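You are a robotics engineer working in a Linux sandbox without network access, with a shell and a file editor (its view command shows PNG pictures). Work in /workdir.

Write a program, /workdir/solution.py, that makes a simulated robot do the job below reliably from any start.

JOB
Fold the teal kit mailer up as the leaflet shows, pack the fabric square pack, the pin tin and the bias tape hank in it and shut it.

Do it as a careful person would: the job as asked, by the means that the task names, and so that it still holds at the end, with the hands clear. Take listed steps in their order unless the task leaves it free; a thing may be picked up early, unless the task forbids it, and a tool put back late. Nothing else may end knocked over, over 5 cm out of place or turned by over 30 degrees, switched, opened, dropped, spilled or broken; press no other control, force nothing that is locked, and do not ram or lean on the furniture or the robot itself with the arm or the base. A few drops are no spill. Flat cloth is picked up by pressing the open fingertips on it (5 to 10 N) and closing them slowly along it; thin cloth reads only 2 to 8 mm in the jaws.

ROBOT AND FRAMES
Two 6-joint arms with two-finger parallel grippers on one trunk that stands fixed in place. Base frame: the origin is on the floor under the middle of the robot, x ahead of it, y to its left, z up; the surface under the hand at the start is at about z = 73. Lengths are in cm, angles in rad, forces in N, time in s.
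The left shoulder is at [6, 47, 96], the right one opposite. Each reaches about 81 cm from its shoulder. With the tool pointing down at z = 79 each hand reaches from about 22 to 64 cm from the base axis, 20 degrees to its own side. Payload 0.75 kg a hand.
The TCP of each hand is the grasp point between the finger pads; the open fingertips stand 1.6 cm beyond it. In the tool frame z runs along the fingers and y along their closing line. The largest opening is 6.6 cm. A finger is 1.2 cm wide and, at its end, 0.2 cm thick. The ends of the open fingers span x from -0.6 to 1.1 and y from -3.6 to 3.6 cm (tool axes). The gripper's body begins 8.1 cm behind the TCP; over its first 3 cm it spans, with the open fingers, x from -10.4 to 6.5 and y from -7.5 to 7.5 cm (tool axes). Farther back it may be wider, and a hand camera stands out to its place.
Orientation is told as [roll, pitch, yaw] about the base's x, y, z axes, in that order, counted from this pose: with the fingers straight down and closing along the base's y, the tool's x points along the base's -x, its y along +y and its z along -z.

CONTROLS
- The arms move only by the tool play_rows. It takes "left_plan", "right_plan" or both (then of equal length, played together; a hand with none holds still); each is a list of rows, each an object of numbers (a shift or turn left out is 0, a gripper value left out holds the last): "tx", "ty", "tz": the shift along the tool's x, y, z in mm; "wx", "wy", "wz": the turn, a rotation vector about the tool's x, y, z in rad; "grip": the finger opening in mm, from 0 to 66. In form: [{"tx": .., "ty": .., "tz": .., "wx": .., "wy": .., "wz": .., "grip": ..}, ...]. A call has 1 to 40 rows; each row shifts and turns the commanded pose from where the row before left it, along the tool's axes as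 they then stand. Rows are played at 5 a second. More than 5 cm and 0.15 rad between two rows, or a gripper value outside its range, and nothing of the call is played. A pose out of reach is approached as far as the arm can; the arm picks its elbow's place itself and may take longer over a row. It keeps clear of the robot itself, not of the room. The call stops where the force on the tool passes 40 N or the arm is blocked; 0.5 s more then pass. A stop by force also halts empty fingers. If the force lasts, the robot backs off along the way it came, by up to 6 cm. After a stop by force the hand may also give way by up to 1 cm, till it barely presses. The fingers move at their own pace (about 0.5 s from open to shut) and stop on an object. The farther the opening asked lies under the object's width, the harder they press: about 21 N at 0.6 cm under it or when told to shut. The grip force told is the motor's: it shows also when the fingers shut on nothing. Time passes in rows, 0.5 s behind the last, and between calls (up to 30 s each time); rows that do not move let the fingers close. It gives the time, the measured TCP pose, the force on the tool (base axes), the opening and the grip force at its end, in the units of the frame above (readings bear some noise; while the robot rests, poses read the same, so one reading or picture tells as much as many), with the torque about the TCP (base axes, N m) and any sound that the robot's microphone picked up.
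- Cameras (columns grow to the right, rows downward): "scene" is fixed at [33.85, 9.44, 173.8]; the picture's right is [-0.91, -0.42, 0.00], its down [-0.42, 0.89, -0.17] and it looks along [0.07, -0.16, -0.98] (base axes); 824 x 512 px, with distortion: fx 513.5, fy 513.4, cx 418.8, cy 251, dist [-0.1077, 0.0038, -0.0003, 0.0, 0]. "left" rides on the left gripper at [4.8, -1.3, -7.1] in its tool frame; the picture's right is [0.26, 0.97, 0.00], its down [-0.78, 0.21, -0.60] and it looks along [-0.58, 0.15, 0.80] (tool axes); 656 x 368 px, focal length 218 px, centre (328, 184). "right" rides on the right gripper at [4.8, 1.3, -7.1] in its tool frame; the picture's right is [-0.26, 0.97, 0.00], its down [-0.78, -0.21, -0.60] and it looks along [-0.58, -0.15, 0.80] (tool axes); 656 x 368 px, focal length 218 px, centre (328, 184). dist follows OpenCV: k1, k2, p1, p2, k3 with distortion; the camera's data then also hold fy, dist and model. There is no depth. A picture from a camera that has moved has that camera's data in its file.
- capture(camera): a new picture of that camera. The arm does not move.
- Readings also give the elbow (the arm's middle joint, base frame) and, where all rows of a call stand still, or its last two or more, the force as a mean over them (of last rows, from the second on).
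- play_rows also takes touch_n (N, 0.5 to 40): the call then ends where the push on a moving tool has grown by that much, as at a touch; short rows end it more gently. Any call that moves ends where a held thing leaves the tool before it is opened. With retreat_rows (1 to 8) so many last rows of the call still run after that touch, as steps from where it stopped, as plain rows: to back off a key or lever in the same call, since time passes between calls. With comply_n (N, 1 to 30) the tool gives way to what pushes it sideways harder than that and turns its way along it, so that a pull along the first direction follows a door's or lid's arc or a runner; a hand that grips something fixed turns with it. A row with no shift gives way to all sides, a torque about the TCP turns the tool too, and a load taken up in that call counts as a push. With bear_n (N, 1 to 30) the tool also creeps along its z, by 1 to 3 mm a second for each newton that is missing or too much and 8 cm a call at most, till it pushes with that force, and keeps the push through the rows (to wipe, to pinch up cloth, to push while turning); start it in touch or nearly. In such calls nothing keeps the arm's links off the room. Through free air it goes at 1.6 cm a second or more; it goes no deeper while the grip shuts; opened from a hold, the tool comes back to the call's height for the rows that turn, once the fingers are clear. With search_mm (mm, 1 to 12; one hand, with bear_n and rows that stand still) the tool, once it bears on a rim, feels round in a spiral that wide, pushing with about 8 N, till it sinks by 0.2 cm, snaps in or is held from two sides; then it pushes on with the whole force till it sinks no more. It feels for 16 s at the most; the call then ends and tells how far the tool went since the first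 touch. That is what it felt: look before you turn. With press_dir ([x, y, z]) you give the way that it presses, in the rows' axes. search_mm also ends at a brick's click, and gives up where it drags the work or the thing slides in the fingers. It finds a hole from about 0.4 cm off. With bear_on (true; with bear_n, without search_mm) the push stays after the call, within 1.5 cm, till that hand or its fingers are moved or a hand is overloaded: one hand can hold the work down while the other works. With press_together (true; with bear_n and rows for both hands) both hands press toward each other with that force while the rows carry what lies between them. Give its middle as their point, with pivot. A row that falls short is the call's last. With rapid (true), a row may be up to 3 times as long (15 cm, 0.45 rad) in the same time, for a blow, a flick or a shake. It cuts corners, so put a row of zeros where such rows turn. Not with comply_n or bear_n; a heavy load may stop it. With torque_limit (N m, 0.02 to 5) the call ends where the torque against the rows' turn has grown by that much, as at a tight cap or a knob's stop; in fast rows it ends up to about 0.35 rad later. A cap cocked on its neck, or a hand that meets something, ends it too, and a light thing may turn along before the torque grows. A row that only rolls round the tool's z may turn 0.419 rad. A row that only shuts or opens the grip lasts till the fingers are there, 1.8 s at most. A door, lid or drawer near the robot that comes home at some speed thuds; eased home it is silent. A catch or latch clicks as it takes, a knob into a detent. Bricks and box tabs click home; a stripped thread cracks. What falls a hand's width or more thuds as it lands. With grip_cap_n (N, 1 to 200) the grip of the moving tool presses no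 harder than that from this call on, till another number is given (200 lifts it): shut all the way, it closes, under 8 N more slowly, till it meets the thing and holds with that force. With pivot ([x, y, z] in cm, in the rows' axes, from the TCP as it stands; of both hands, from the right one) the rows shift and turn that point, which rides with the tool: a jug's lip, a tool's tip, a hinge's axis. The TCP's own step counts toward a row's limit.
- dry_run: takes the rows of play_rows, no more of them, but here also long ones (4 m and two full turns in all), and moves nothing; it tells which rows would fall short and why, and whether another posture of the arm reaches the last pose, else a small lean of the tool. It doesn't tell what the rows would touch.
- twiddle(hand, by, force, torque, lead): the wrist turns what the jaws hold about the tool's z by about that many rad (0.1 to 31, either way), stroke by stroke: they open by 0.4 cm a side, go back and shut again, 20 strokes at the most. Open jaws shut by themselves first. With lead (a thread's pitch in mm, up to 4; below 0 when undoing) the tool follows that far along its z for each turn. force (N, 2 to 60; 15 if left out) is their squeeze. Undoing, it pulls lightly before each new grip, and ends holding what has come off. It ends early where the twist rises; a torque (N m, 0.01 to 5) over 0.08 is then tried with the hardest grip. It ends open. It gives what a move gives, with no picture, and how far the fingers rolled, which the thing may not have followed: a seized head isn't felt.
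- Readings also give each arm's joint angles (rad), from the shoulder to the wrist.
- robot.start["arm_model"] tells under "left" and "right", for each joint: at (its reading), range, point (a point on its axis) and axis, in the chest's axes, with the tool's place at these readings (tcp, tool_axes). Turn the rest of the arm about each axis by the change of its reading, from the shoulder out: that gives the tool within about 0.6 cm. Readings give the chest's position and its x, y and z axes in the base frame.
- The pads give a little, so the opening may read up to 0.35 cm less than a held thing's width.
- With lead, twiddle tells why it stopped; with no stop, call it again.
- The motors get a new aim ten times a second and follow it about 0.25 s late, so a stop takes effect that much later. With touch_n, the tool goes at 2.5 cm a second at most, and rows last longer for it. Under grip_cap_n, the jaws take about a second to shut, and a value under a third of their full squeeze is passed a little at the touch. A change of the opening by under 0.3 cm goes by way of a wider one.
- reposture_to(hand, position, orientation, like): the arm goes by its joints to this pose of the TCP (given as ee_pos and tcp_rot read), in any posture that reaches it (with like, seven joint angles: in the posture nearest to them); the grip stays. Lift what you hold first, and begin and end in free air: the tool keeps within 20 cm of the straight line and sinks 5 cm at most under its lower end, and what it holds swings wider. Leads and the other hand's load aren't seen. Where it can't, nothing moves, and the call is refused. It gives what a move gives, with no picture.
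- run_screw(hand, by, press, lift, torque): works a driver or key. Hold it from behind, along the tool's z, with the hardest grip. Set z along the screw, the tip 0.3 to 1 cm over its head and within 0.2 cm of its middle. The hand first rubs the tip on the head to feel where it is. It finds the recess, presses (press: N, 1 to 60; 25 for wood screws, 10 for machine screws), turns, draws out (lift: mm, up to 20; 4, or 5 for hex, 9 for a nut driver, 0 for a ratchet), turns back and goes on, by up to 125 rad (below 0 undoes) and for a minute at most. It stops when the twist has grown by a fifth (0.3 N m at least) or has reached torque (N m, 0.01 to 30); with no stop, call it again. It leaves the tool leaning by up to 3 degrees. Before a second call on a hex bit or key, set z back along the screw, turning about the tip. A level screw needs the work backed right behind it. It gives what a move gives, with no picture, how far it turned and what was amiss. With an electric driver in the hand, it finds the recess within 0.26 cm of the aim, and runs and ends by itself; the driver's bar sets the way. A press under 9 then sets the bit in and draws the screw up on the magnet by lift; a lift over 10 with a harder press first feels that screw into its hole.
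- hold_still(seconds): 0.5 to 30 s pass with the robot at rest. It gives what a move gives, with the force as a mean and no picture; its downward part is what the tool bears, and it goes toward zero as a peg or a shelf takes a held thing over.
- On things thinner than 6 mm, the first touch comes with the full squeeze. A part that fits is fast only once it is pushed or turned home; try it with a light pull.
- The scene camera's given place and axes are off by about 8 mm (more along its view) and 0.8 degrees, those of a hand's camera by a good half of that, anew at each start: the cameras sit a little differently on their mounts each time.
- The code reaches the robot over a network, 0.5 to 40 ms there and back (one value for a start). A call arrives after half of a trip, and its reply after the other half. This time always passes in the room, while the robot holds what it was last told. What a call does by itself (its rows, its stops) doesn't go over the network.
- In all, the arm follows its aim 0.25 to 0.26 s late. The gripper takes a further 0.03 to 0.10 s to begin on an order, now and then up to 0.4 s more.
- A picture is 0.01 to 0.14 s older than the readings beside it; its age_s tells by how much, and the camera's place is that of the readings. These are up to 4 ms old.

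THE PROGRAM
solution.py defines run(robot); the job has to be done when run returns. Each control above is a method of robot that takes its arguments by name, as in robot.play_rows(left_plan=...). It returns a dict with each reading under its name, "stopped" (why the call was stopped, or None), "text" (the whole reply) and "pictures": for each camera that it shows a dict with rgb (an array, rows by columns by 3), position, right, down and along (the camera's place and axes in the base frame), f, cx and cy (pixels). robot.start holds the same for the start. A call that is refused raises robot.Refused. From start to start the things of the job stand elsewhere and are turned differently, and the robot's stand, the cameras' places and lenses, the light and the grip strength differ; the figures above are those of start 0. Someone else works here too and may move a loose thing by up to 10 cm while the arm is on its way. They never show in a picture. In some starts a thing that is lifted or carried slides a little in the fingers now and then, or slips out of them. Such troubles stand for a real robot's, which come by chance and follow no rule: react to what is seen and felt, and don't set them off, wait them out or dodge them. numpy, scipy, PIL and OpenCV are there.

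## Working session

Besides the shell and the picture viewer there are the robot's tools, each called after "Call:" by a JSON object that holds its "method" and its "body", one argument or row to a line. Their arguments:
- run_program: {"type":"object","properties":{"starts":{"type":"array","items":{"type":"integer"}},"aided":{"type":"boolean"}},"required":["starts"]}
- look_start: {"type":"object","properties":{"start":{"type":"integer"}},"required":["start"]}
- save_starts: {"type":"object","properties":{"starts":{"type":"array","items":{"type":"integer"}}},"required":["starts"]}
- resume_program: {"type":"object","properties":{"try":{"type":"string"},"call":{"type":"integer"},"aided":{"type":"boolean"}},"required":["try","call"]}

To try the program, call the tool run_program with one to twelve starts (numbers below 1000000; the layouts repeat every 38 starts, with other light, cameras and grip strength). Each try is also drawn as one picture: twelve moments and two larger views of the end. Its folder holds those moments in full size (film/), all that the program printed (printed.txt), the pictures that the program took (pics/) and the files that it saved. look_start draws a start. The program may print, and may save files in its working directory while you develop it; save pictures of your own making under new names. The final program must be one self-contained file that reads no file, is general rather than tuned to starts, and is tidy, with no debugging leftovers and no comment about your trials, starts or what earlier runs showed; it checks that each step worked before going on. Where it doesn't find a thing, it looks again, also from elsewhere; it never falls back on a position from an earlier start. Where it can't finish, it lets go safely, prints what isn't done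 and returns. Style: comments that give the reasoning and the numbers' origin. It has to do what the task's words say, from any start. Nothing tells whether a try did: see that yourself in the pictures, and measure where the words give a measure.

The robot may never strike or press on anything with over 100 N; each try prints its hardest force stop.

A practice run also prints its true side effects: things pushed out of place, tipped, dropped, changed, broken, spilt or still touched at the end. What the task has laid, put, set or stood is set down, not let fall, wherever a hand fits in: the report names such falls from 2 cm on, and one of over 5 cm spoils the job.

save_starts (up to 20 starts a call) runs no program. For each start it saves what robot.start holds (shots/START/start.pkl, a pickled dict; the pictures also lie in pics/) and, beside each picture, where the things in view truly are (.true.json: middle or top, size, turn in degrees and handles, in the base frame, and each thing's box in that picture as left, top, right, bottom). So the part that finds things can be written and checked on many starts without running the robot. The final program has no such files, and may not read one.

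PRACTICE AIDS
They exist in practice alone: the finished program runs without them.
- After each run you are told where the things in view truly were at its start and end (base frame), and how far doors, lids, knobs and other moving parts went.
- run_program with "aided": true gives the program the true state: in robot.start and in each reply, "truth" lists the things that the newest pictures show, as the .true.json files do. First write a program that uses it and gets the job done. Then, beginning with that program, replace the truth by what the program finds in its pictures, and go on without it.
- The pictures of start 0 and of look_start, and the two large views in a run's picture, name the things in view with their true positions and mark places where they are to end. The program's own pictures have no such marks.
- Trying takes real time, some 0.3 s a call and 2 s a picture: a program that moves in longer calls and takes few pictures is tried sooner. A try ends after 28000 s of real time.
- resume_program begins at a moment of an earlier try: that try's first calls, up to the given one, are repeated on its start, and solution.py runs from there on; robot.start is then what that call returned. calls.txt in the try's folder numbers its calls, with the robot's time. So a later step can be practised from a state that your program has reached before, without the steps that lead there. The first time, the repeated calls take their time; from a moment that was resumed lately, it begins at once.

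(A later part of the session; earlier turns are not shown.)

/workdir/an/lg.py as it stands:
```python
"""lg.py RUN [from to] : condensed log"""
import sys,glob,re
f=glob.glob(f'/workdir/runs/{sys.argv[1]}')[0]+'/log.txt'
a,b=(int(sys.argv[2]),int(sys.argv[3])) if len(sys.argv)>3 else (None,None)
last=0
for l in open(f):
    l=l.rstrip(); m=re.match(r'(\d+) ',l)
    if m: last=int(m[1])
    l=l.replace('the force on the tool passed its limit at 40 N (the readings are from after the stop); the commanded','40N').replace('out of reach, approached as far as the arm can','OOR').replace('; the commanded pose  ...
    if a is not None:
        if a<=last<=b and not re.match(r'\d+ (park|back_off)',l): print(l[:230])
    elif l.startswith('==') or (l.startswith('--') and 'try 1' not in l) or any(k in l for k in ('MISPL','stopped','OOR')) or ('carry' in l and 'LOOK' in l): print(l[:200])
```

View /workdir/runs/082_start66/film.png

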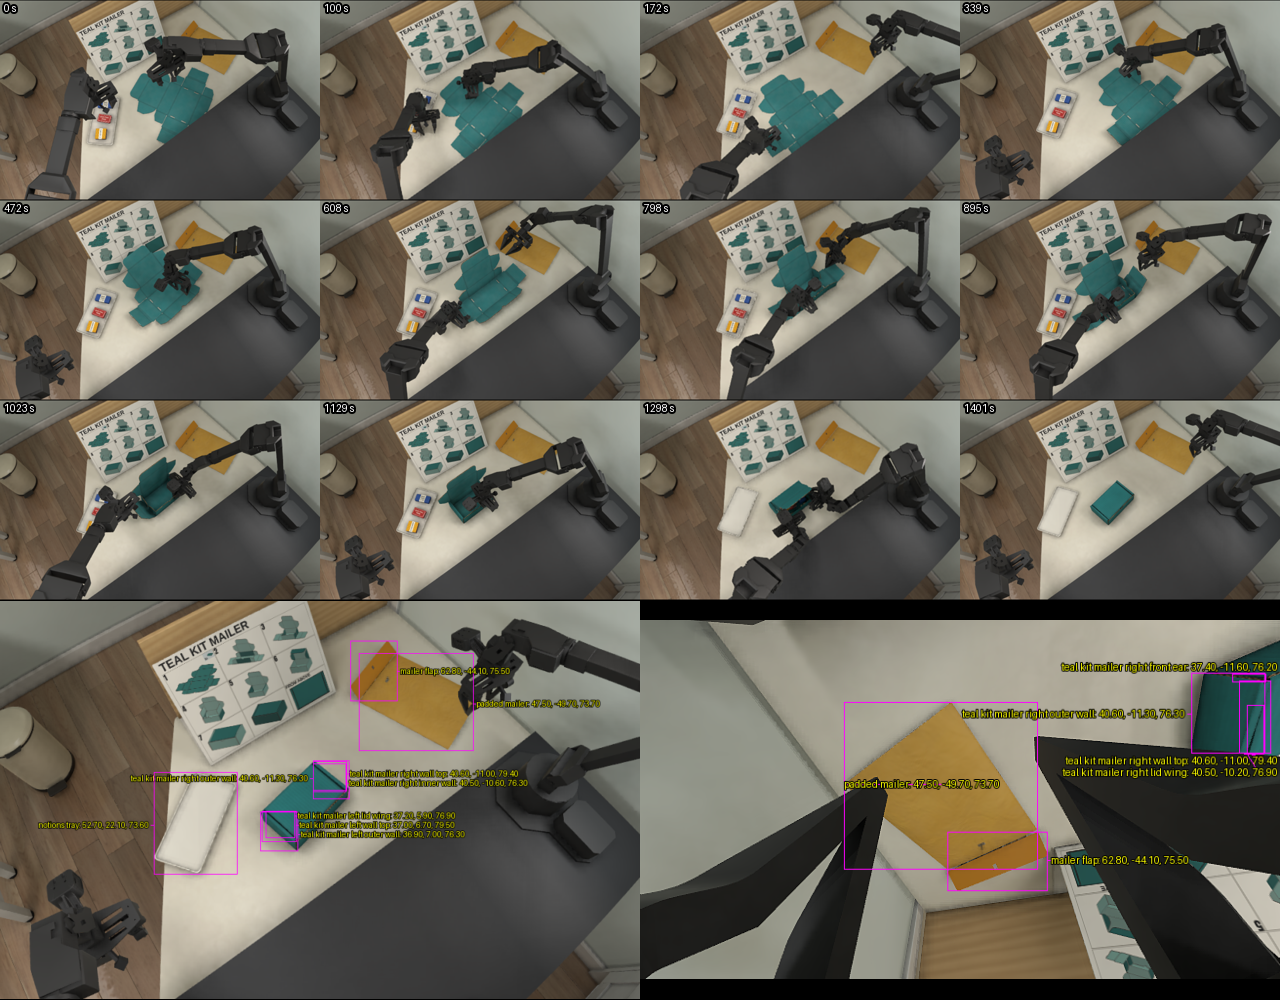

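```bash
cd /workdir && python an/lg.py 082_start66 20 115 | cut -c1-260; cat runs/082_start66/printed.txt | head -40
```

```text
20 calibrate:1837 LOOK r(0.98,0.00) ok 29.0,-15.4,28.5 err -0.2,-0.1,0.5
== lift the left inner panel call 22 t 56.0
-- try 1 call 22
23 press_on:1088 l 3.3,18.6,3.1 e -0.2,0.1,-0.1 F 1,-3,3 g5.05
24 press_on:1089 LOOK l(0.98,0.00) ok 29.0,-15.3,28.3 err -0.2,0.0,0.3
25 press_on:1090 l 2.4,18.7,1.4 e -0.1,0.2,-0.1 F -1,1,3 g5.05
26 press_on:1091 l 2.2,18.5,0.8 e 0.2,0.0,0.2 F 3,-3,23 g5.05 |29.2,-15.5,28.0,0.1,0.0|
27 press_on:1088 r 17.4,-4.8,3.3 e -0.1,-0.0,-0.1 F 1,1,4 g6.22 H 3,-1,21
28 press_on:1089 LOOK r(0.99,0.00) ok 28.9,-15.6,28.7 err -0.3,-0.1,0.7
29 press_on:1090 r 17.4,-4.2,1.4 e -0.1,0.1,-0.0 F 0,-0,2 g6.22 H 4,-1,22
30 press_on:1091 r 17.6,-4.2,0.5 e 0.1,-0.2,0.0 F -4,-1,17 g6.18 H 3,-0,22
31 carry:1154 l 13.8,26.5,0.6 e -1.5,-0.5,0.0 F -5,0,8 g4.94 H 1,-2,3 |27.9,-10.2,15.0,0.1,0.0|
31 carry:1154 r 18.6,-0.6,0.6 e 0.0,-0.6,0.1 F 1,-2,3 g6.20 H -5,0,8
34 carry:1157 LOOK s(0.83,0.00) l(0.96,0.00) r(0.99,0.00) ok 27.6,-10.2,15.5 err -0.3,0.0,0.5
35 arrange:1190 l 7.2,23.4,0.6 e -1.3,-0.9,-0.0 F -2,-8,15 g4.91 H -8,-4,18
35 arrange:1190 r 18.1,-2.0,0.6 e 0.3,-0.6,0.1 F -8,-4,18 g6.20 H -2,-8,15
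36 carry:1154 l 14.5,29.2,0.6 e -1.7,-1.1,0.0 F -7,-3,14 g4.91 H 9,4,12 |28.4,-4.8,12.0,0.1,0.0| FSP<41.9,27.6,74.2,-129.0,0.0> PT<47.4,22.0,74.2,-138.0,0.0> BTH<53.4,17.4,74.2,-130.0,0.0>
36 carry:1154 r 20.0,2.4,0.5 e 0.6,-0.7,0.1 F 9,4,12 g6.20 H -7,-3,14
39 carry:1157 LOOK s(0.84,0.01) l(0.90,0.00) r(0.99,0.00) ok 28.0,-4.7,12.6 err -0.4,0.1,0.6
40 arrange:1190 l 11.5,24.6,0.6 e -1.7,-1.2,0.0 F -2,-8,17 g4.91 H -1,-1,15
40 arrange:1190 r 18.3,-1.9,0.5 e 0.6,-0.8,0.0 F -1,-1,15 g6.20 H -2,-8,17
41 carry:1154 l 16.6,25.5,0.6 e -1.7,-0.4,-0.0 F -14,8,18 g4.95 H -10,-7,3 FSP<46.4,28.6,74.2,-137.0,0.0> PT<50.9,22.3,74.2,-146.0,0.0> BTH<56.5,16.9,74.2,-139.0,0.0>
41 carry:1154 r 17.8,-1.5,0.7 e 0.0,-0.1,0.3 F -10,-7,3 g6.20 H -14,8,18
44 carry:1157 LOOK s(0.76,0.09) l(0.00,6.87) r(0.98,0.03) MISPLACED 28.0,-2.0,3.1 err -0.3,2.7,-9.9
46 let_go:1141 l 14.8,23.7,5.6 e -0.1,-0.1,-0.0 F -13,8,3 g5.03 H -8,-7,2
48 let_go:1141 r 17.0,-2.6,6.4 e 0.0,-0.0,-0.1 F 11,10,-4 g6.20
51 find_mailer:1822 LOOK s(0.84,0.00) ok 28.0,-4.6,12.7 err -0.3,0.1,-0.3
-- try 2 call 52
53 press_on:1088 l 2.8,14.4,3.1 e 0.1,0.1,-0.1 F -3,6,5 g5.01
54 press_on:1089 LOOK l(0.98,0.00) ok 28.0,-4.6,12.7 err -0.3,0.1,-0.3
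55 press_on:1090 l 2.2,13.4,1.4 e -0.1,-0.0,-0.0 F -4,6,4 g5.01
56 press_on:1091 l 2.2,13.0,0.9 e 0.2,0.0,0.3 F -2,6,19 g5.01
57 press_on:1088 r 17.7,-4.7,3.4 e 0.2,0.0,0.0 F -10,-4,2 g6.20 H -0,5,21
58 press_on:1089 LOOK r(0.99,0.00) ok 27.9,-4.9,13.1 err -0.5,-0.1,0.1
59 press_on:1090 r 17.6,-4.3,1.4 e 0.1,-0.0,0.0 F -13,-7,3 g6.20 H 2,2,20
60 press_on:1091 r 17.6,-4.3,0.5 e 0.1,-0.3,0.1 F 1,1,17 g6.16 H 2,2,20
61 carry:1154 l 4.2,13.6,0.8 e -1.0,-0.7,0.3 F -3,-5,14 g5.01 H -1,-1,0 |28.3,-4.1,6.0,0.0,0.0|
61 carry:1154 r 16.9,-5.7,0.6 e 0.0,-0.1,0.2 F -1,-1,0 g6.22 H -3,-5,14
64 carry:1157 LOOK s(0.83,0.00) l(0.97,0.01) r(0.99,0.00) ok 27.9,-4.1,5.6 err -0.4,0.0,-0.4
65 arrange:1190 l 2.3,13.3,0.8 e -1.0,-0.8,0.2 F -2,-4,15 g5.01 H 7,4,14
65 arrange:1190 r 17.6,-4.2,0.5 e 0.2,-0.0,0.1 F 7,4,14 g6.22 H -2,-4,15
66 carry:1154 l 3.9,15.9,0.9 e -0.5,-0.4,0.3 F -6,3,4 g5.00 H 7,6,11 |28.7,-1.5,2.0,0.1,0.0|
66 carry:1154 r 17.5,-2.5,0.6 e 0.1,0.2,0.2 F 7,6,11 g6.17 H -6,3,4
69 carry:1157 LOOK s(0.84,0.01) l(0.97,0.01) r(0.99,0.00) ok 28.3,-1.5,1.7 err -0.4,-0.0,-0.3
70 arrange:1190 l 2.4,13.6,0.8 e -0.4,-0.4,0.3 F -0,0,18 g4.98 H 9,9,14
70 arrange:1190 r 17.1,-3.9,0.6 e 0.1,0.2,0.1 F 9,9,14 g6.17 H -0,0,18
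71 let_go:1141 l 4.3,16.4,5.7 e -0.2,-0.0,-0.1 F 7,-5,-6 g4.98 H -1,1,14
72 let_go:1141 r 17.0,-5.7,6.2 e 0.0,-0.1,-0.0 F 12,9,-4 g6.17
74 lift:1257 l 0.1,16.7,2.2 e 0.1,0.1,0.1 F 1,-1,3 g6.64
75 lift:1258 LOOK l(0.98,0.00) ok 28.3,-1.4,1.7 err -0.4,0.1,-0.3
76 lift:1259 l 0.1,16.4,1.3 e 0.1,-0.1,0.0 F -5,5,3 g6.64
77 lift:1260 l 0.3,16.2,0.8 e 0.2,0.5,0.2 F -7,16,20 g6.64
78 lift:1263 l 0.2,16.3,0.5 e 0.1,0.1,0.2 F 3,-2,26 g6.59
79 lift:1265 l 0.2,16.4,0.5 e 0.2,0.1,0.2 F 1,3,29 g6.35 |28.6,-1.3,2.0,0.1,0.0|
80 lift:1265 l 0.2,16.4,0.5 e 0.1,0.1,0.2 F 1,3,27 g6.22
81 lift:1273 l 0.2,16.5,0.6 e 0.2,0.1,0.3 F 2,-3,15 g5.76 LI=30
82 lift:1276 l 0.0,14.3,4.8 e 0.0,0.1,-0.0 F -1,2,-5 g6.60 |28.7,-1.5,2.0,0.1,0.0| LI=21
84 lift:1277 LOOK s(0.82,0.00) l(0.97,0.00) ok 28.4,-1.3,1.7 err -0.3,0.2,-0.3 [LI=20]
-- try 3 call 84
85 lift:1257 l -0.0,16.7,4.2 e 0.0,-0.1,-0.0 F -0,-3,4 g6.09
86 lift:1258 LOOK l(0.98,0.00) ok 28.4,-1.4,1.7 err -0.3,0.1,-0.3
87 lift:1259 l 0.1,16.9,1.4 e 0.0,0.1,-0.0 F 1,-1,3 g6.09
88 lift:1260 l -0.1,15.8,0.8 e -0.1,0.1,-0.1 F -4,8,3 g6.09 |28.8,-1.7,2.0,0.1,0.0| LI=18
89 lift:1263 l 0.0,15.6,0.5 e 0.0,-0.2,0.2 F -1,-1,24 g6.06
90 lift:1265 l 0.0,15.6,0.5 e 0.0,-0.2,0.2 F -0,0,24 g6.01
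91 lift:1273 l 0.1,15.8,0.6 e 0.1,-0.1,0.3 F 2,-3,14 g5.29 LI=40
92 lift:1276 l -0.0,14.3,5.0 e -0.0,0.0,-0.0 F 1,1,-5 g6.62 |28.8,-2.0,2.0,0.1,0.0| LI=33
94 lift:1277 LOOK s(0.82,0.00) l(0.98,0.00) ok 28.5,-1.8,1.7 err -0.3,0.2,-0.3 [LI=34]
== lift the right inner panel call 94 t 214.3
-- try 1 call 94
96 lift:1257 r 0.1,-16.6,2.3 e 0.1,-0.0,0.1 F 2,0,4 g6.57
97 lift:1258 LOOK r(0.98,0.00) ok 28.5,-2.0,1.9 err -0.3,0.0,-0.1
98 lift:1259 r 0.0,-16.5,1.2 e 0.0,0.0,-0.0 F -0,2,4 g6.57
99 lift:1260 r 0.1,-16.5,0.6 e -0.0,-0.8,0.0 F -10,-17,17 g6.57
100 lift:1263 r -0.0,-16.6,0.3 e -0.1,-0.3,0.1 F 1,-2,22 g6.57
101 lift:1265 r -0.0,-16.3,0.3 e -0.1,0.0,0.0 F -0,-1,20 g5.82
102 lift:1273 r 0.0,-16.4,0.4 e -0.0,0.2,0.2 F 2,4,12 g5.79 RI=29
103 lift:1276 r 0.1,-14.3,4.7 e 0.1,0.1,-0.1 F 0,1,-6 g6.60 RI=21
105 lift:1277 LOOK s(0.84,0.01) r(0.94,0.01) ok 28.4,-2.1,2.0 err -0.4,-0.0,0.0 [RI=21]
-- try 2 call 105
106 lift:1257 r -0.1,-16.9,4.2 e -0.1,-0.1,-0.1 F 1,2,3 g6.06
107 lift:1258 LOOK r(0.96,0.00) ok 28.4,-2.2,1.9 err -0.4,-0.1,-0.1
108 lift:1259 r -0.1,-16.8,1.5 e -0.1,-0.0,0.1 F -0,2,2 g6.06
109 lift:1260 r 0.1,-15.7,0.9 e 0.1,0.0,0.0 F -4,-7,4 g6.06
110 lift:1263 r 0.3,-15.5,0.3 e 0.3,0.2,0.0 F 4,3,18 g6.10 |28.9,-1.7,1.0,0.0,0.0| RI=19
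111 lift:1265 r 0.3,-15.4,0.3 e 0.3,0.3,-0.0 F 3,3,19 g5.97
112 lift:1273 r 0.3,-15.7,0.4 e 0.3,0.1,0.1 F 4,5,8 g5.16 RI=40
113 lift:1276 r 0.1,-14.1,5.1 e 0.1,0.1,0.0 F -1,-1,-5 g6.59 RI=33
115 lift:1277 LOOK s(0.84,0.01) r(0.94,0.01) ok 28.4,-1.7,1.8 err -0.4,-0.0,0.8 [RI=34]
== lift the right wing panel call 115 t 269.2
-- try 1 call 115
Setback: the mailer has moved
Setback: a pose is out of reach
 0 1x3 2x2 3x2 4 5x2 6x3(219reach 221reach 235reach 240reach) 7 8 9 10 11 12 13 14 15 16 17 18 19 20 21x3 DONE
```

```bash
cd /workdir && cat src/g_hands.py
```

```text
# ---------------------------------------------------------------- holding and sliding the mailer

WIDE = 6.2  # an opening that leaves the fingers room to give either way


def finger(sign, grip):
    """The end of one finger's pad; with sign 0, the middle between both."""
    return TIP + Y * sign * grip / 2


def tip_drop(axes):
    """How far the lowest corner of a fingertip, 1.2 by 0.2 cm, lies under its middle."""
    return .55 * abs(axes[2, 0]) + .2 * abs(axes[2, 1])


def between(first, last, step):
    return np.linspace(first, last, 2 + int(abs(last - first) / step))


def spot(rig, name, flat, folds):
    """A point of a panel and the panel's axes in the mailer's frame, with some creases changed."""
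    rotations, shifts = place_panels(np.zeros(3), np.eye(3), with_folds(rig.tracker.angles(), folds))
    return rotations[INDEX[name]] @ vec(*flat) + shifts[INDEX[name]], rotations[INDEX[name]]


def drawn_back(way, distance):
    return way.but(point=way.point - distance * way.axes[:, 2], push=(0, 0, 0))


def shifted(way, u, v, z):
    return way.but(point=way.point + vec(u, v, z))


def check_pinch(rig, side, name):
    """Card between the pads reads 0.18 cm or more, empty jaws 0.01."""
    if not .08 < rig.width(side) < 1.2:
        raise Setback(f'the {side} hand has no hold of the {name}')


def on_wing(rig, side, back, wing, slant, grip=SHUT, out=3.3, below=0., lid=0.):
    """The hand along a wing, with the end of its rear finger so far out from the crease and below the card's middle."""
    s = SIDES[side]
    point, axes = spot(rig, f'{side} wing', (16.8 + out / 2, s * (8.2 + out), CARD / 2 - below),
                       {'back': back, 'lid': lid, f'{side} wing': wing})
    return Way(point, axes @ turn(Z, -s * slant) @ attitude(180, 0, 90 * s), grip, finger(-s, grip))


def on_lid(rig, side, back=88, lid=0, press=8):
    """Wing and lid pinched together from the side. This steers the back wall and presses the mailer down."""
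    return on_wing(rig, side, back, 0, 22, out=-1, lid=lid).but(push=-press * Z)


def at_helm(rig):
    """The left hand's hold for turning the flat blank: on its flap, in reach and clear of the plate till it lies square."""
    poses = np.linspace(rig.tracker.pose(), (*rig.tracker.pose()[:2], SQUARE), 5)
    attitudes = [turn(Z, yaw) @ attitude(0, lean) for lean in (30, 38) for yaw in (90, 75, 105, 60, 45, 30, 15, 0)]
    ways = [Way((2, v, CARD + tip_drop(axes)), axes, 5, push=-10 * Z) for axes in attitudes for v in (13, 18.5)]
    return min(ways, key=lambda way: awkwardness(poses, [('left', way)], rig.blocks()).max())


def hold_way(rig, side, kind):
    """The blank weighs less than its creases resist, so one hand holds it down while the other folds.
    Two fingertips press on the base, the flat lid, a side flap or a finished side wall's rim, or the jaws pinch
    the front wall or the lid. The hand leans away from the middle, which leaves that free for the other."""
    if kind in ('lid', 'helm'):
        return on_lid(rig, side) if kind == 'lid' else at_helm(rig)
    s = SIDES[side]
    (u, v, z), (yaw, lean), grip, press = {'base': ((0, 3, CARD), (0, 0), WIDE, 10),
                                           'flat lid': ((17.5, 4, CARD), (90, 15), WIDE, 10),
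                                           'flap': ((0, 15.3, CARD), (90, 31), WIDE, 18),
                                           'rim': ((-2.3, 8.75, 6.75), (90, 50), 4.6, 14),
                                           'wall': ((-5.65, 3, 3.3), (-90, 30), SHUT, 8),
                                           'handle': ((-5.65, 3, 3.5), (-90, 8), SHUT, 4)}[kind]
    axes = attitude(s * yaw, 0, s * lean)
    return Way((u, s * v, z + tip_drop(axes)), axes, grip, push=-press * Z)


def press_on(rig, side, way):
    """Look from 3 cm over a waypoint, correct the aim just short of it, and bear on it."""
    rig.reach(side, drawn_back(way, 5), drawn_back(way, 3))
    rig.look(side)
    rig.move(side, drawn_back(way, 1), free=True)
    rig.move(side, drawn_back(way, 0), way, step=.5)


def pinch_wall(rig, side, way):
    fork = way.but(grip=4., push=(0, 0, 0))
    rig.reach(side, drawn_back(fork, 5.5))
    rig.look(side)
    fork = shifted(fork, -2.5 * cosd(rig.tracker.angle('front')), 0, 0)
    rig.move(side, drawn_back(fork, 4), fork, *[way.but(grip=grip, push=(0, 0, 0)) for grip in (2.5, 1.2, SHUT, SHUT)],
             way, step=1.2)
    check_pinch(rig, side, 'front wall')
    rig.tracker.expect({'front': 89}, 2)


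def pinch_lid(rig, side):
    way, angle = partial(on_wing, rig, side, wing=0, slant=22), rig.tracker.angle
    below = 2.5 - 2.5 * sind(angle(f'{side} wing'))
    rig.reach(side, way(angle('back'), grip=5, out=8, below=below))
    rig.look(side)
    start = angle('back')
    rig.move(side, *(way(start, grip=grip, out=out, below=below * grip / 5) for grip, out in ((5, 7), (5, -1), (2.5, -1))),
             *(way(back, out=-1) for back in (start, start, *between(start, 88, 6))), on_lid(rig, side), step=1.2)
    check_pinch(rig, side, 'lid')
    rig.tracker.expect({'back': 87, 'lid': 0, f'{side} wing': 0}, 3)


def hold(rig, kinds):
    """Make these, by hand, the only holds on the mailer."""
    for side, arm in rig.arms.items():
        if arm.hold not in (None, kinds.get(side)):
            let_go(rig, side)
    for side, kind in kinds.items():
        if rig.arms[side].hold:
            continue
        if kind == 'lid':
            pinch_lid(rig, side)
        else:
            (pinch_wall if kind in ('wall', 'handle') else press_on)(rig, side, hold_way(rig, side, kind))
        rig.arms[side].hold = kind


def release(rig):
    hold(rig, {})


def let_go(rig, side, distance=6.):
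    """Stop pressing, open, and draw back along the fingers."""
    arm, (point, axes) = rig.arms[side], rig.where(side)
    rig.tracker.expect({'wall': {'front': 85}, 'handle': {'front': 85}, 'lid': {'back': 88, 'lid': -1}}.get(arm.hold, {}), 3)
    opening, arm.hold = [Way(point, grip=4.)] * 3 if arm.grip < 4 else [], None
    rig.move(side, Way(point), *opening, Way(point - distance * axes[:, 2]), step=1.2, free=True)


def carry(rig, pose, press):
    """Slide the mailer toward a pose by the hands that hold it. It may slip, so look afterwards."""
    start, paths = rig.tracker.pose(), {}
    for side in (side for side, arm in rig.arms.items() if arm.hold):
        point, axes = rig.where(side)
        ways = [Way(vec(x, y, TABLE_Z) + turn(Z, yaw) @ point, turn(Z, yaw) @ axes, push=-press * Z)
                for x, y, yaw in np.linspace(start, pose, 7)]
        # The table drags with 0.6 of the press, which would hold the soft arm back and wedge it down.
        paths[side] = [ways[0], *(way.but(push=way.push + .6 * press * unit(way.point - last.point))
                                  for last, way in zip(ways, ways[1:])), ways[-1]]
    rig.play(paths, step=1, frame=BASE)
    rig.tracker.state[Tracker.PLACE] = start + .9 * (pose - start)
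    rig.tracker.loosen(np.abs(pose - start) @ (.1, .1, .04))
    rig.look('scene', *paths)


def arrange(rig, *choices, blocks=()):
    """Slide the mailer, if need be, to where the hands can do one of these choices of waypoints, and return its
    number. No one pose suits all steps: the left arm reaches only the near left of the table, and the robot's
    plate overhangs the near edge.
    The pads grip card better than the table does, so till the walls stand, pressing fingertips take it along.
    Those of one hand stand too close together to turn it."""
    angle = rig.tracker.angle
    standing = angle('front') > 70
    if standing:
        options = [{'right': 'wall' if angle('left inner') < 90 else 'handle'}]
    elif max(angle('left inner'), angle('back')) < 10:
        options = [{'right': 'base'}, {'left': 'helm', 'right': 'flat lid'}]
    else:
        options = [{'right': 'base'} if angle('back') < 60 else {'left': 'flap'}, {'left': 'flap', 'right': 'flap'}]
    carriers = [([(side, hold_way(rig, side, kind)) for side, kind in kinds.items()], standing or len(kinds) > 1)
                for kinds in options]
    lost, blocks = 0., rig.blocks() + list(blocks)
    for _ in range(5):
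        bother = [.15 + .45 * sum(rig.arms[side].hold != kind for side, kind in kinds.items()) for kinds in options]
        pose, number = choose_pose(rig.tracker, choices, carriers, bother, blocks, rig.nearest)
        shift = pose - rig.tracker.pose()
        if not shift.any():
            break
        hold(rig, options[number])
        pose[2] = pose[2] if shift[2] else rig.tracker.pose()[2]
        # The arm's play and the pads' slip swallow up to 1.5 cm of a stroke. The next one makes up for that.
        heading = shift * (1, 1, 0) / (np.linalg.norm(shift[:2]) + 1e-9)
        pose += lost * heading
        carry(rig, pose, 4 if standing else 7)
        lost = np.clip((pose - rig.tracker.pose()) @ heading, 0, 1.5)
        rig.play({side: [Way(rig.where(side)[0], push=way.push)] for side, way in carriers[number][0]})
    return suitability(rig.tracker.pose()[None], choices, blocks).argmin()
```

```bash
cd /workdir/an && cat carrystat.py; python carrystat.py 082 | cut -c1-220; cd ..; for s in 59 68 75; do echo; echo "#### $s"; python an/lg.py 082_start$s 20 100 | grep -E "carry|arrange|press_on:1091|==|--" | cut -c1-200; done
```

```text
import sys,re,glob,numpy as np
for f in sorted(glob.glob(f'/workdir/runs/{sys.argv[1]}_*/log.txt')):
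    pos={}; box=None; est=None; L=open(f).read().split('\n')
    for i,l in enumerate(L):
        m=re.match(r'\d+ (\w+):\d+ ([lr]) (\S+) e (\S+) F (\S+)',l)
        b=re.search(r'\|([^|]*)\|',l); nb=np.array(b[1].split(','),float) if b else box
        if m:
            p,e,F=(np.array(k.split(','),float) for k in m.groups()[2:])
            if m[1]=='carry' and box is not None and p[2]<2:
                two='carry' in L[i+1] and 'LOOK' not in L[i+1] or ('carry' in L[i-1] and 'LOOK' not in L[i-1])
                if not two:
                    a=np.radians(box[2]); R=np.array([[np.cos(a),-np.sin(a)],[np.sin(a),np.cos(a)]])
                    d=R@(p-pos[m[2]])[:2]; db=(nb-box)[:2]
                    print(f.split('/')[-2][9:],l.split()[0],m[2],'hand',d.round(1),'box',db.round(1),f'dyaw {nb[2]-box[2]:.0f} ratio {db@d/(d@d):.2f}','e',e[:2],'Fz',F[2])
            pos[m[2]]=p
        box=nb
59 90 r hand [ -0.2 -10.1] box [-0.2 -9.2] dyaw 4 ratio 0.91 e [-0.3  0.3] Fz -1.0
59 119 r hand [-1.3 -0.1] box [-1.1 -0.2] dyaw 0 ratio 0.86 e [ 0.3 -0.2] Fz 2.0
59 138 r hand [3.1 7.1] box [2.5 5.1] dyaw -1 ratio 0.74 e [ 0.2 -0.2] Fz 13.0
59 142 r hand [2.  5.8] box [1.7 4.5] dyaw -2 ratio 0.78 e [ 0.2 -0.3] Fz 15.0
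59 146 r hand [-2.5  0.1] box [-2.1  0.1] dyaw 1 ratio 0.84 e [ 0.5 -0.3] Fz 0.0
59 150 r hand [1.2 0.6] box [0.9 0.4] dyaw 0 ratio 0.76 e [-0.4  0.3] Fz 13.0
59 176 r hand [ 8.3 -4.8] box [ 6.5 -3.4] dyaw 2 ratio 0.77 e [-0.9  0.8] Fz 14.0
59 180 r hand [ 4.4 -1.9] box [ 3.6 -1.3] dyaw 2 ratio 0.79 e [-0.7  1.1] Fz 14.0
59 184 r hand [-1.7 -1.1] box [-1.2 -0.9] dyaw -2 ratio 0.74 e [ 0.1 -0.1] Fz 2.0
59 224 l hand [-1.2  0.2] box [-0.9  0.1] dyaw 2 ratio 0.73 e [0.3 0.1] Fz 1.0
66 120 r hand [ -0.4 -11.5] box [-0.2 -9.9] dyaw 5 ratio 0.86 e [-0.1  0.3] Fz 2.0
66 124 r hand [-2.3 -2.9] box [-1.9 -2.2] dyaw 1 ratio 0.79 e [0.2 0. ] Fz -1.0
66 153 r hand [ 4.6 10.2] box [3.6 7.6] dyaw -1 ratio 0.75 e [ 0.2 -0.1] Fz 13.0
66 179 r hand [ 8.5 -3.9] box [ 7.1 -3. ] dyaw 2 ratio 0.82 e [-0.5  0.6] Fz 14.0
66 183 r hand [ 2.8 -2.7] box [ 0.6 -0.5] dyaw 1 ratio 0.20 e [-0.3  0.4] Fz 13.0
66 187 r hand [ 2.4 -2.4] box [ 1.6 -1.4] dyaw 1 ratio 0.62 e [-0.4  0.7] Fz 12.0
68 103 r hand [0.4 5.1] box [0.3 3.8] dyaw 1 ratio 0.75 e [ 0.6 -0.8] Fz 16.0
68 107 r hand [-0.1  4.4] box [0.1 3.3] dyaw -1 ratio 0.75 e [ 0.6 -0.8] Fz 15.0
75 108 r hand [0. 1.] box [0.1 0.2] dyaw 0 ratio 0.20 e [ 0.2 -0.3] Fz 16.0
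75 112 r hand [0.  2.4] box [0.1 1.3] dyaw -1 ratio 0.54 e [ 0.2 -0.4] Fz 15.0
75 139 r hand [8.9 0.2] box [8.7 0.3] dyaw -1 ratio 0.98 e [-0.4  0.3] Fz 14.0
75 143 r hand [ 2.2 -0.2] box [1.2 0.1] dyaw 1 ratio 0.54 e [-0.2  0.2] Fz 14.0

#### 59
== lift the left inner panel call 22 t 54.6
-- try 1 call 22
26 press_on:1091 l 2.0,13.2,0.4 e 0.0,0.2,-0.2 F 2,0,14 g5.00
30 press_on:1091 r 17.7,-4.1,0.6 e 0.2,-0.1,0.1 F 2,1,15 g6.18 H 2,-0,14
31 carry:1154 l 5.5,14.9,0.5 e -1.0,-0.3,-0.1 F -3,2,10 g4.99 H 8,1,9 |27.7,-3.1,5.0,0.1,0.0|
31 carry:1154 r 19.3,-4.4,0.5 e 0.5,-0.4,0.1 F 8,1,9 g6.20 H -3,2,10
34 carry:1157 LOOK s(0.83,0.00) l(0.97,0.00) r(0.99,0.00) ok 28.1,-3.2,4.5 err 0.4,-0.1,-0.5
35 arrange:1190 l 2.4,13.3,0.5 e -0.9,-0.4,-0.1 F 2,-6,12 g5.00 H 13,8,13
35 arrange:1190 r 18.3,-4.2,0.5 e 0.5,-0.3,0.1 F 13,8,13 g6.20 H 2,-6,12
36 carry:1154 l 4.0,13.7,0.4 e 0.1,0.1,-0.2 F 3,-2,9 g4.97 H -1,-3,3 |27.3,-3.0,3.0,0.1,0.0|
36 carry:1154 r 17.8,-4.8,0.6 e 0.2,-0.2,0.2 F -1,-3,3 g6.20 H 3,-2,9
39 carry:1157 LOOK s(0.83,0.00) l(0.97,0.00) r(0.99,0.00) ok 27.7,-3.1,2.1 err 0.4,-0.1,-0.9
40 arrange:1190 l 3.7,13.7,0.4 e 0.1,0.1,-0.2 F 3,-1,14 g4.97 H 6,5,13
40 arrange:1190 r 18.3,-4.1,0.6 e 0.1,-0.1,0.1 F 6,5,13 g6.22 H 3,-1,14
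-- try 2 call 53
== lift the right inner panel call 63 t 147.0
-- try 1 call 63
-- try 2 call 75
== lift the right wing panel call 85 t 199.2
-- try 1 call 85
89 press_on:1091 r 0.0,-3.0,0.4 e 0.0,-0.0,0.1 F 1,0,18 g6.14 |27.5,-3.1,3.0,0.0,0.0|
90 carry:1154 r -0.7,-13.1,0.4 e -0.3,0.3,0.1 F 1,5,-1 g6.22 |27.3,-12.3,7.0,0.0,0.0| RI=33
92 carry:1157 LOOK s(0.83,0.00) r(0.99,0.00) ok 27.5,-12.5,6.5 err 0.2,-0.2,-0.5
93 arrange:1190 r -0.3,-3.9,0.4 e -0.2,0.4,0.1 F 1,2,16 g6.18

#### 68
== lift the left inner panel call 22 t 54.8
-- try 1 call 22
26 press_on:1091 l 2.0,18.7,0.7 e 0.0,0.2,0.0 F -7,3,16 g4.99
30 press_on:1091 r 17.6,-4.2,0.6 e 0.1,-0.2,0.2 F -1,-1,21 g6.21 H -5,3,17
31 carry:1154 l -1.1,15.2,0.6 e 0.2,0.5,0.0 F 10,-6,2 g5.01 H -5,-3,16 |35.1,-30.6,-4.0,0.1,0.0|
31 carry:1154 r 22.2,0.2,0.6 e 0.2,-0.3,0.2 F -5,-3,16 g6.26 H 10,-6,2
34 carry:1157 LOOK s(0.83,0.01) l(0.97,0.00) r(0.99,0.00) ok 35.1,-30.5,-4.2 err -0.0,0.1,-0.2
35 arrange:1190 l 0.4,17.8,0.6 e 0.3,0.5,-0.1 F -5,8,17 g5.01 H -0,-0,20
35 arrange:1190 r 18.0,-3.8,0.6 e 0.1,-0.4,0.2 F -0,-0,20 g6.22 H -5,8,17
-- try 2 call 48
== lift the right inner panel call 58 t 147.8
-- try 1 call 58
-- try 2 call 68
== lift the right wing panel call 78 t 199.6
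-- try 1 call 78
-- try 2 call 88
== lift the back wall call 98 t 246.3
-- try 1 call 98

#### 75
== lift the left inner panel call 22 t 55.1
-- try 1 call 22
26 press_on:1091 l 2.2,13.0,0.7 e 0.2,-0.0,0.2 F -1,3,15 g5.00
30 press_on:1091 r 17.7,-3.9,0.5 e 0.2,0.1,0.1 F 6,-0,12 g6.13 H 0,0,15
31 carry:1154 l 4.7,9.3,0.7 e -0.4,-0.0,0.2 F -2,2,14 g5.00 H -3,1,12 |30.0,-22.8,12.0,0.1,0.0|
31 carry:1154 r 19.4,-7.7,0.5 e -0.2,0.9,0.1 F -3,1,12 g6.20 H -2,2,14
34 carry:1157 LOOK s(0.83,0.01) l(0.97,0.01) r(0.99,0.00) ok 30.2,-22.8,11.9 err 0.2,0.0,-0.1
35 arrange:1190 l 2.8,12.4,0.8 e -0.5,-0.1,0.2 F -2,4,15 g5.00 H 4,3,14
35 arrange:1190 r 17.8,-4.2,0.5 e -0.3,0.9,0.1 F 4,3,14 g6.20 H -2,4,15
36 carry:1154 l 4.7,11.4,0.7 e -0.7,-0.4,0.1 F -1,-3,11 g4.98 H -0,1,2 |30.2,-23.3,5.0,0.1,0.0|
36 carry:1154 r 16.8,-7.7,0.5 e -0.2,0.4,0.1 F -0,1,2 g6.20 H -1,-3,11
39 carry:1157 LOOK s(0.83,0.01) l(0.97,0.01) r(0.98,0.00) ok 30.4,-23.3,4.3 err 0.2,0.0,-0.7
40 arrange:1190 l 3.0,12.3,0.7 e -0.6,-0.5,0.1 F 6,-14,14 g4.99 H 8,3,16
40 arrange:1190 r 17.7,-4.9,0.5 e -0.1,0.4,0.1 F 8,3,16 g6.23 H 6,-14,14
-- try 2 call 53
== lift the right inner panel call 63 t 152.4
-- try 1 call 63
-- try 2 call 73
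== lift the right wing panel call 83 t 200.0
-- try 1 call 83
-- try 2 call 93
```

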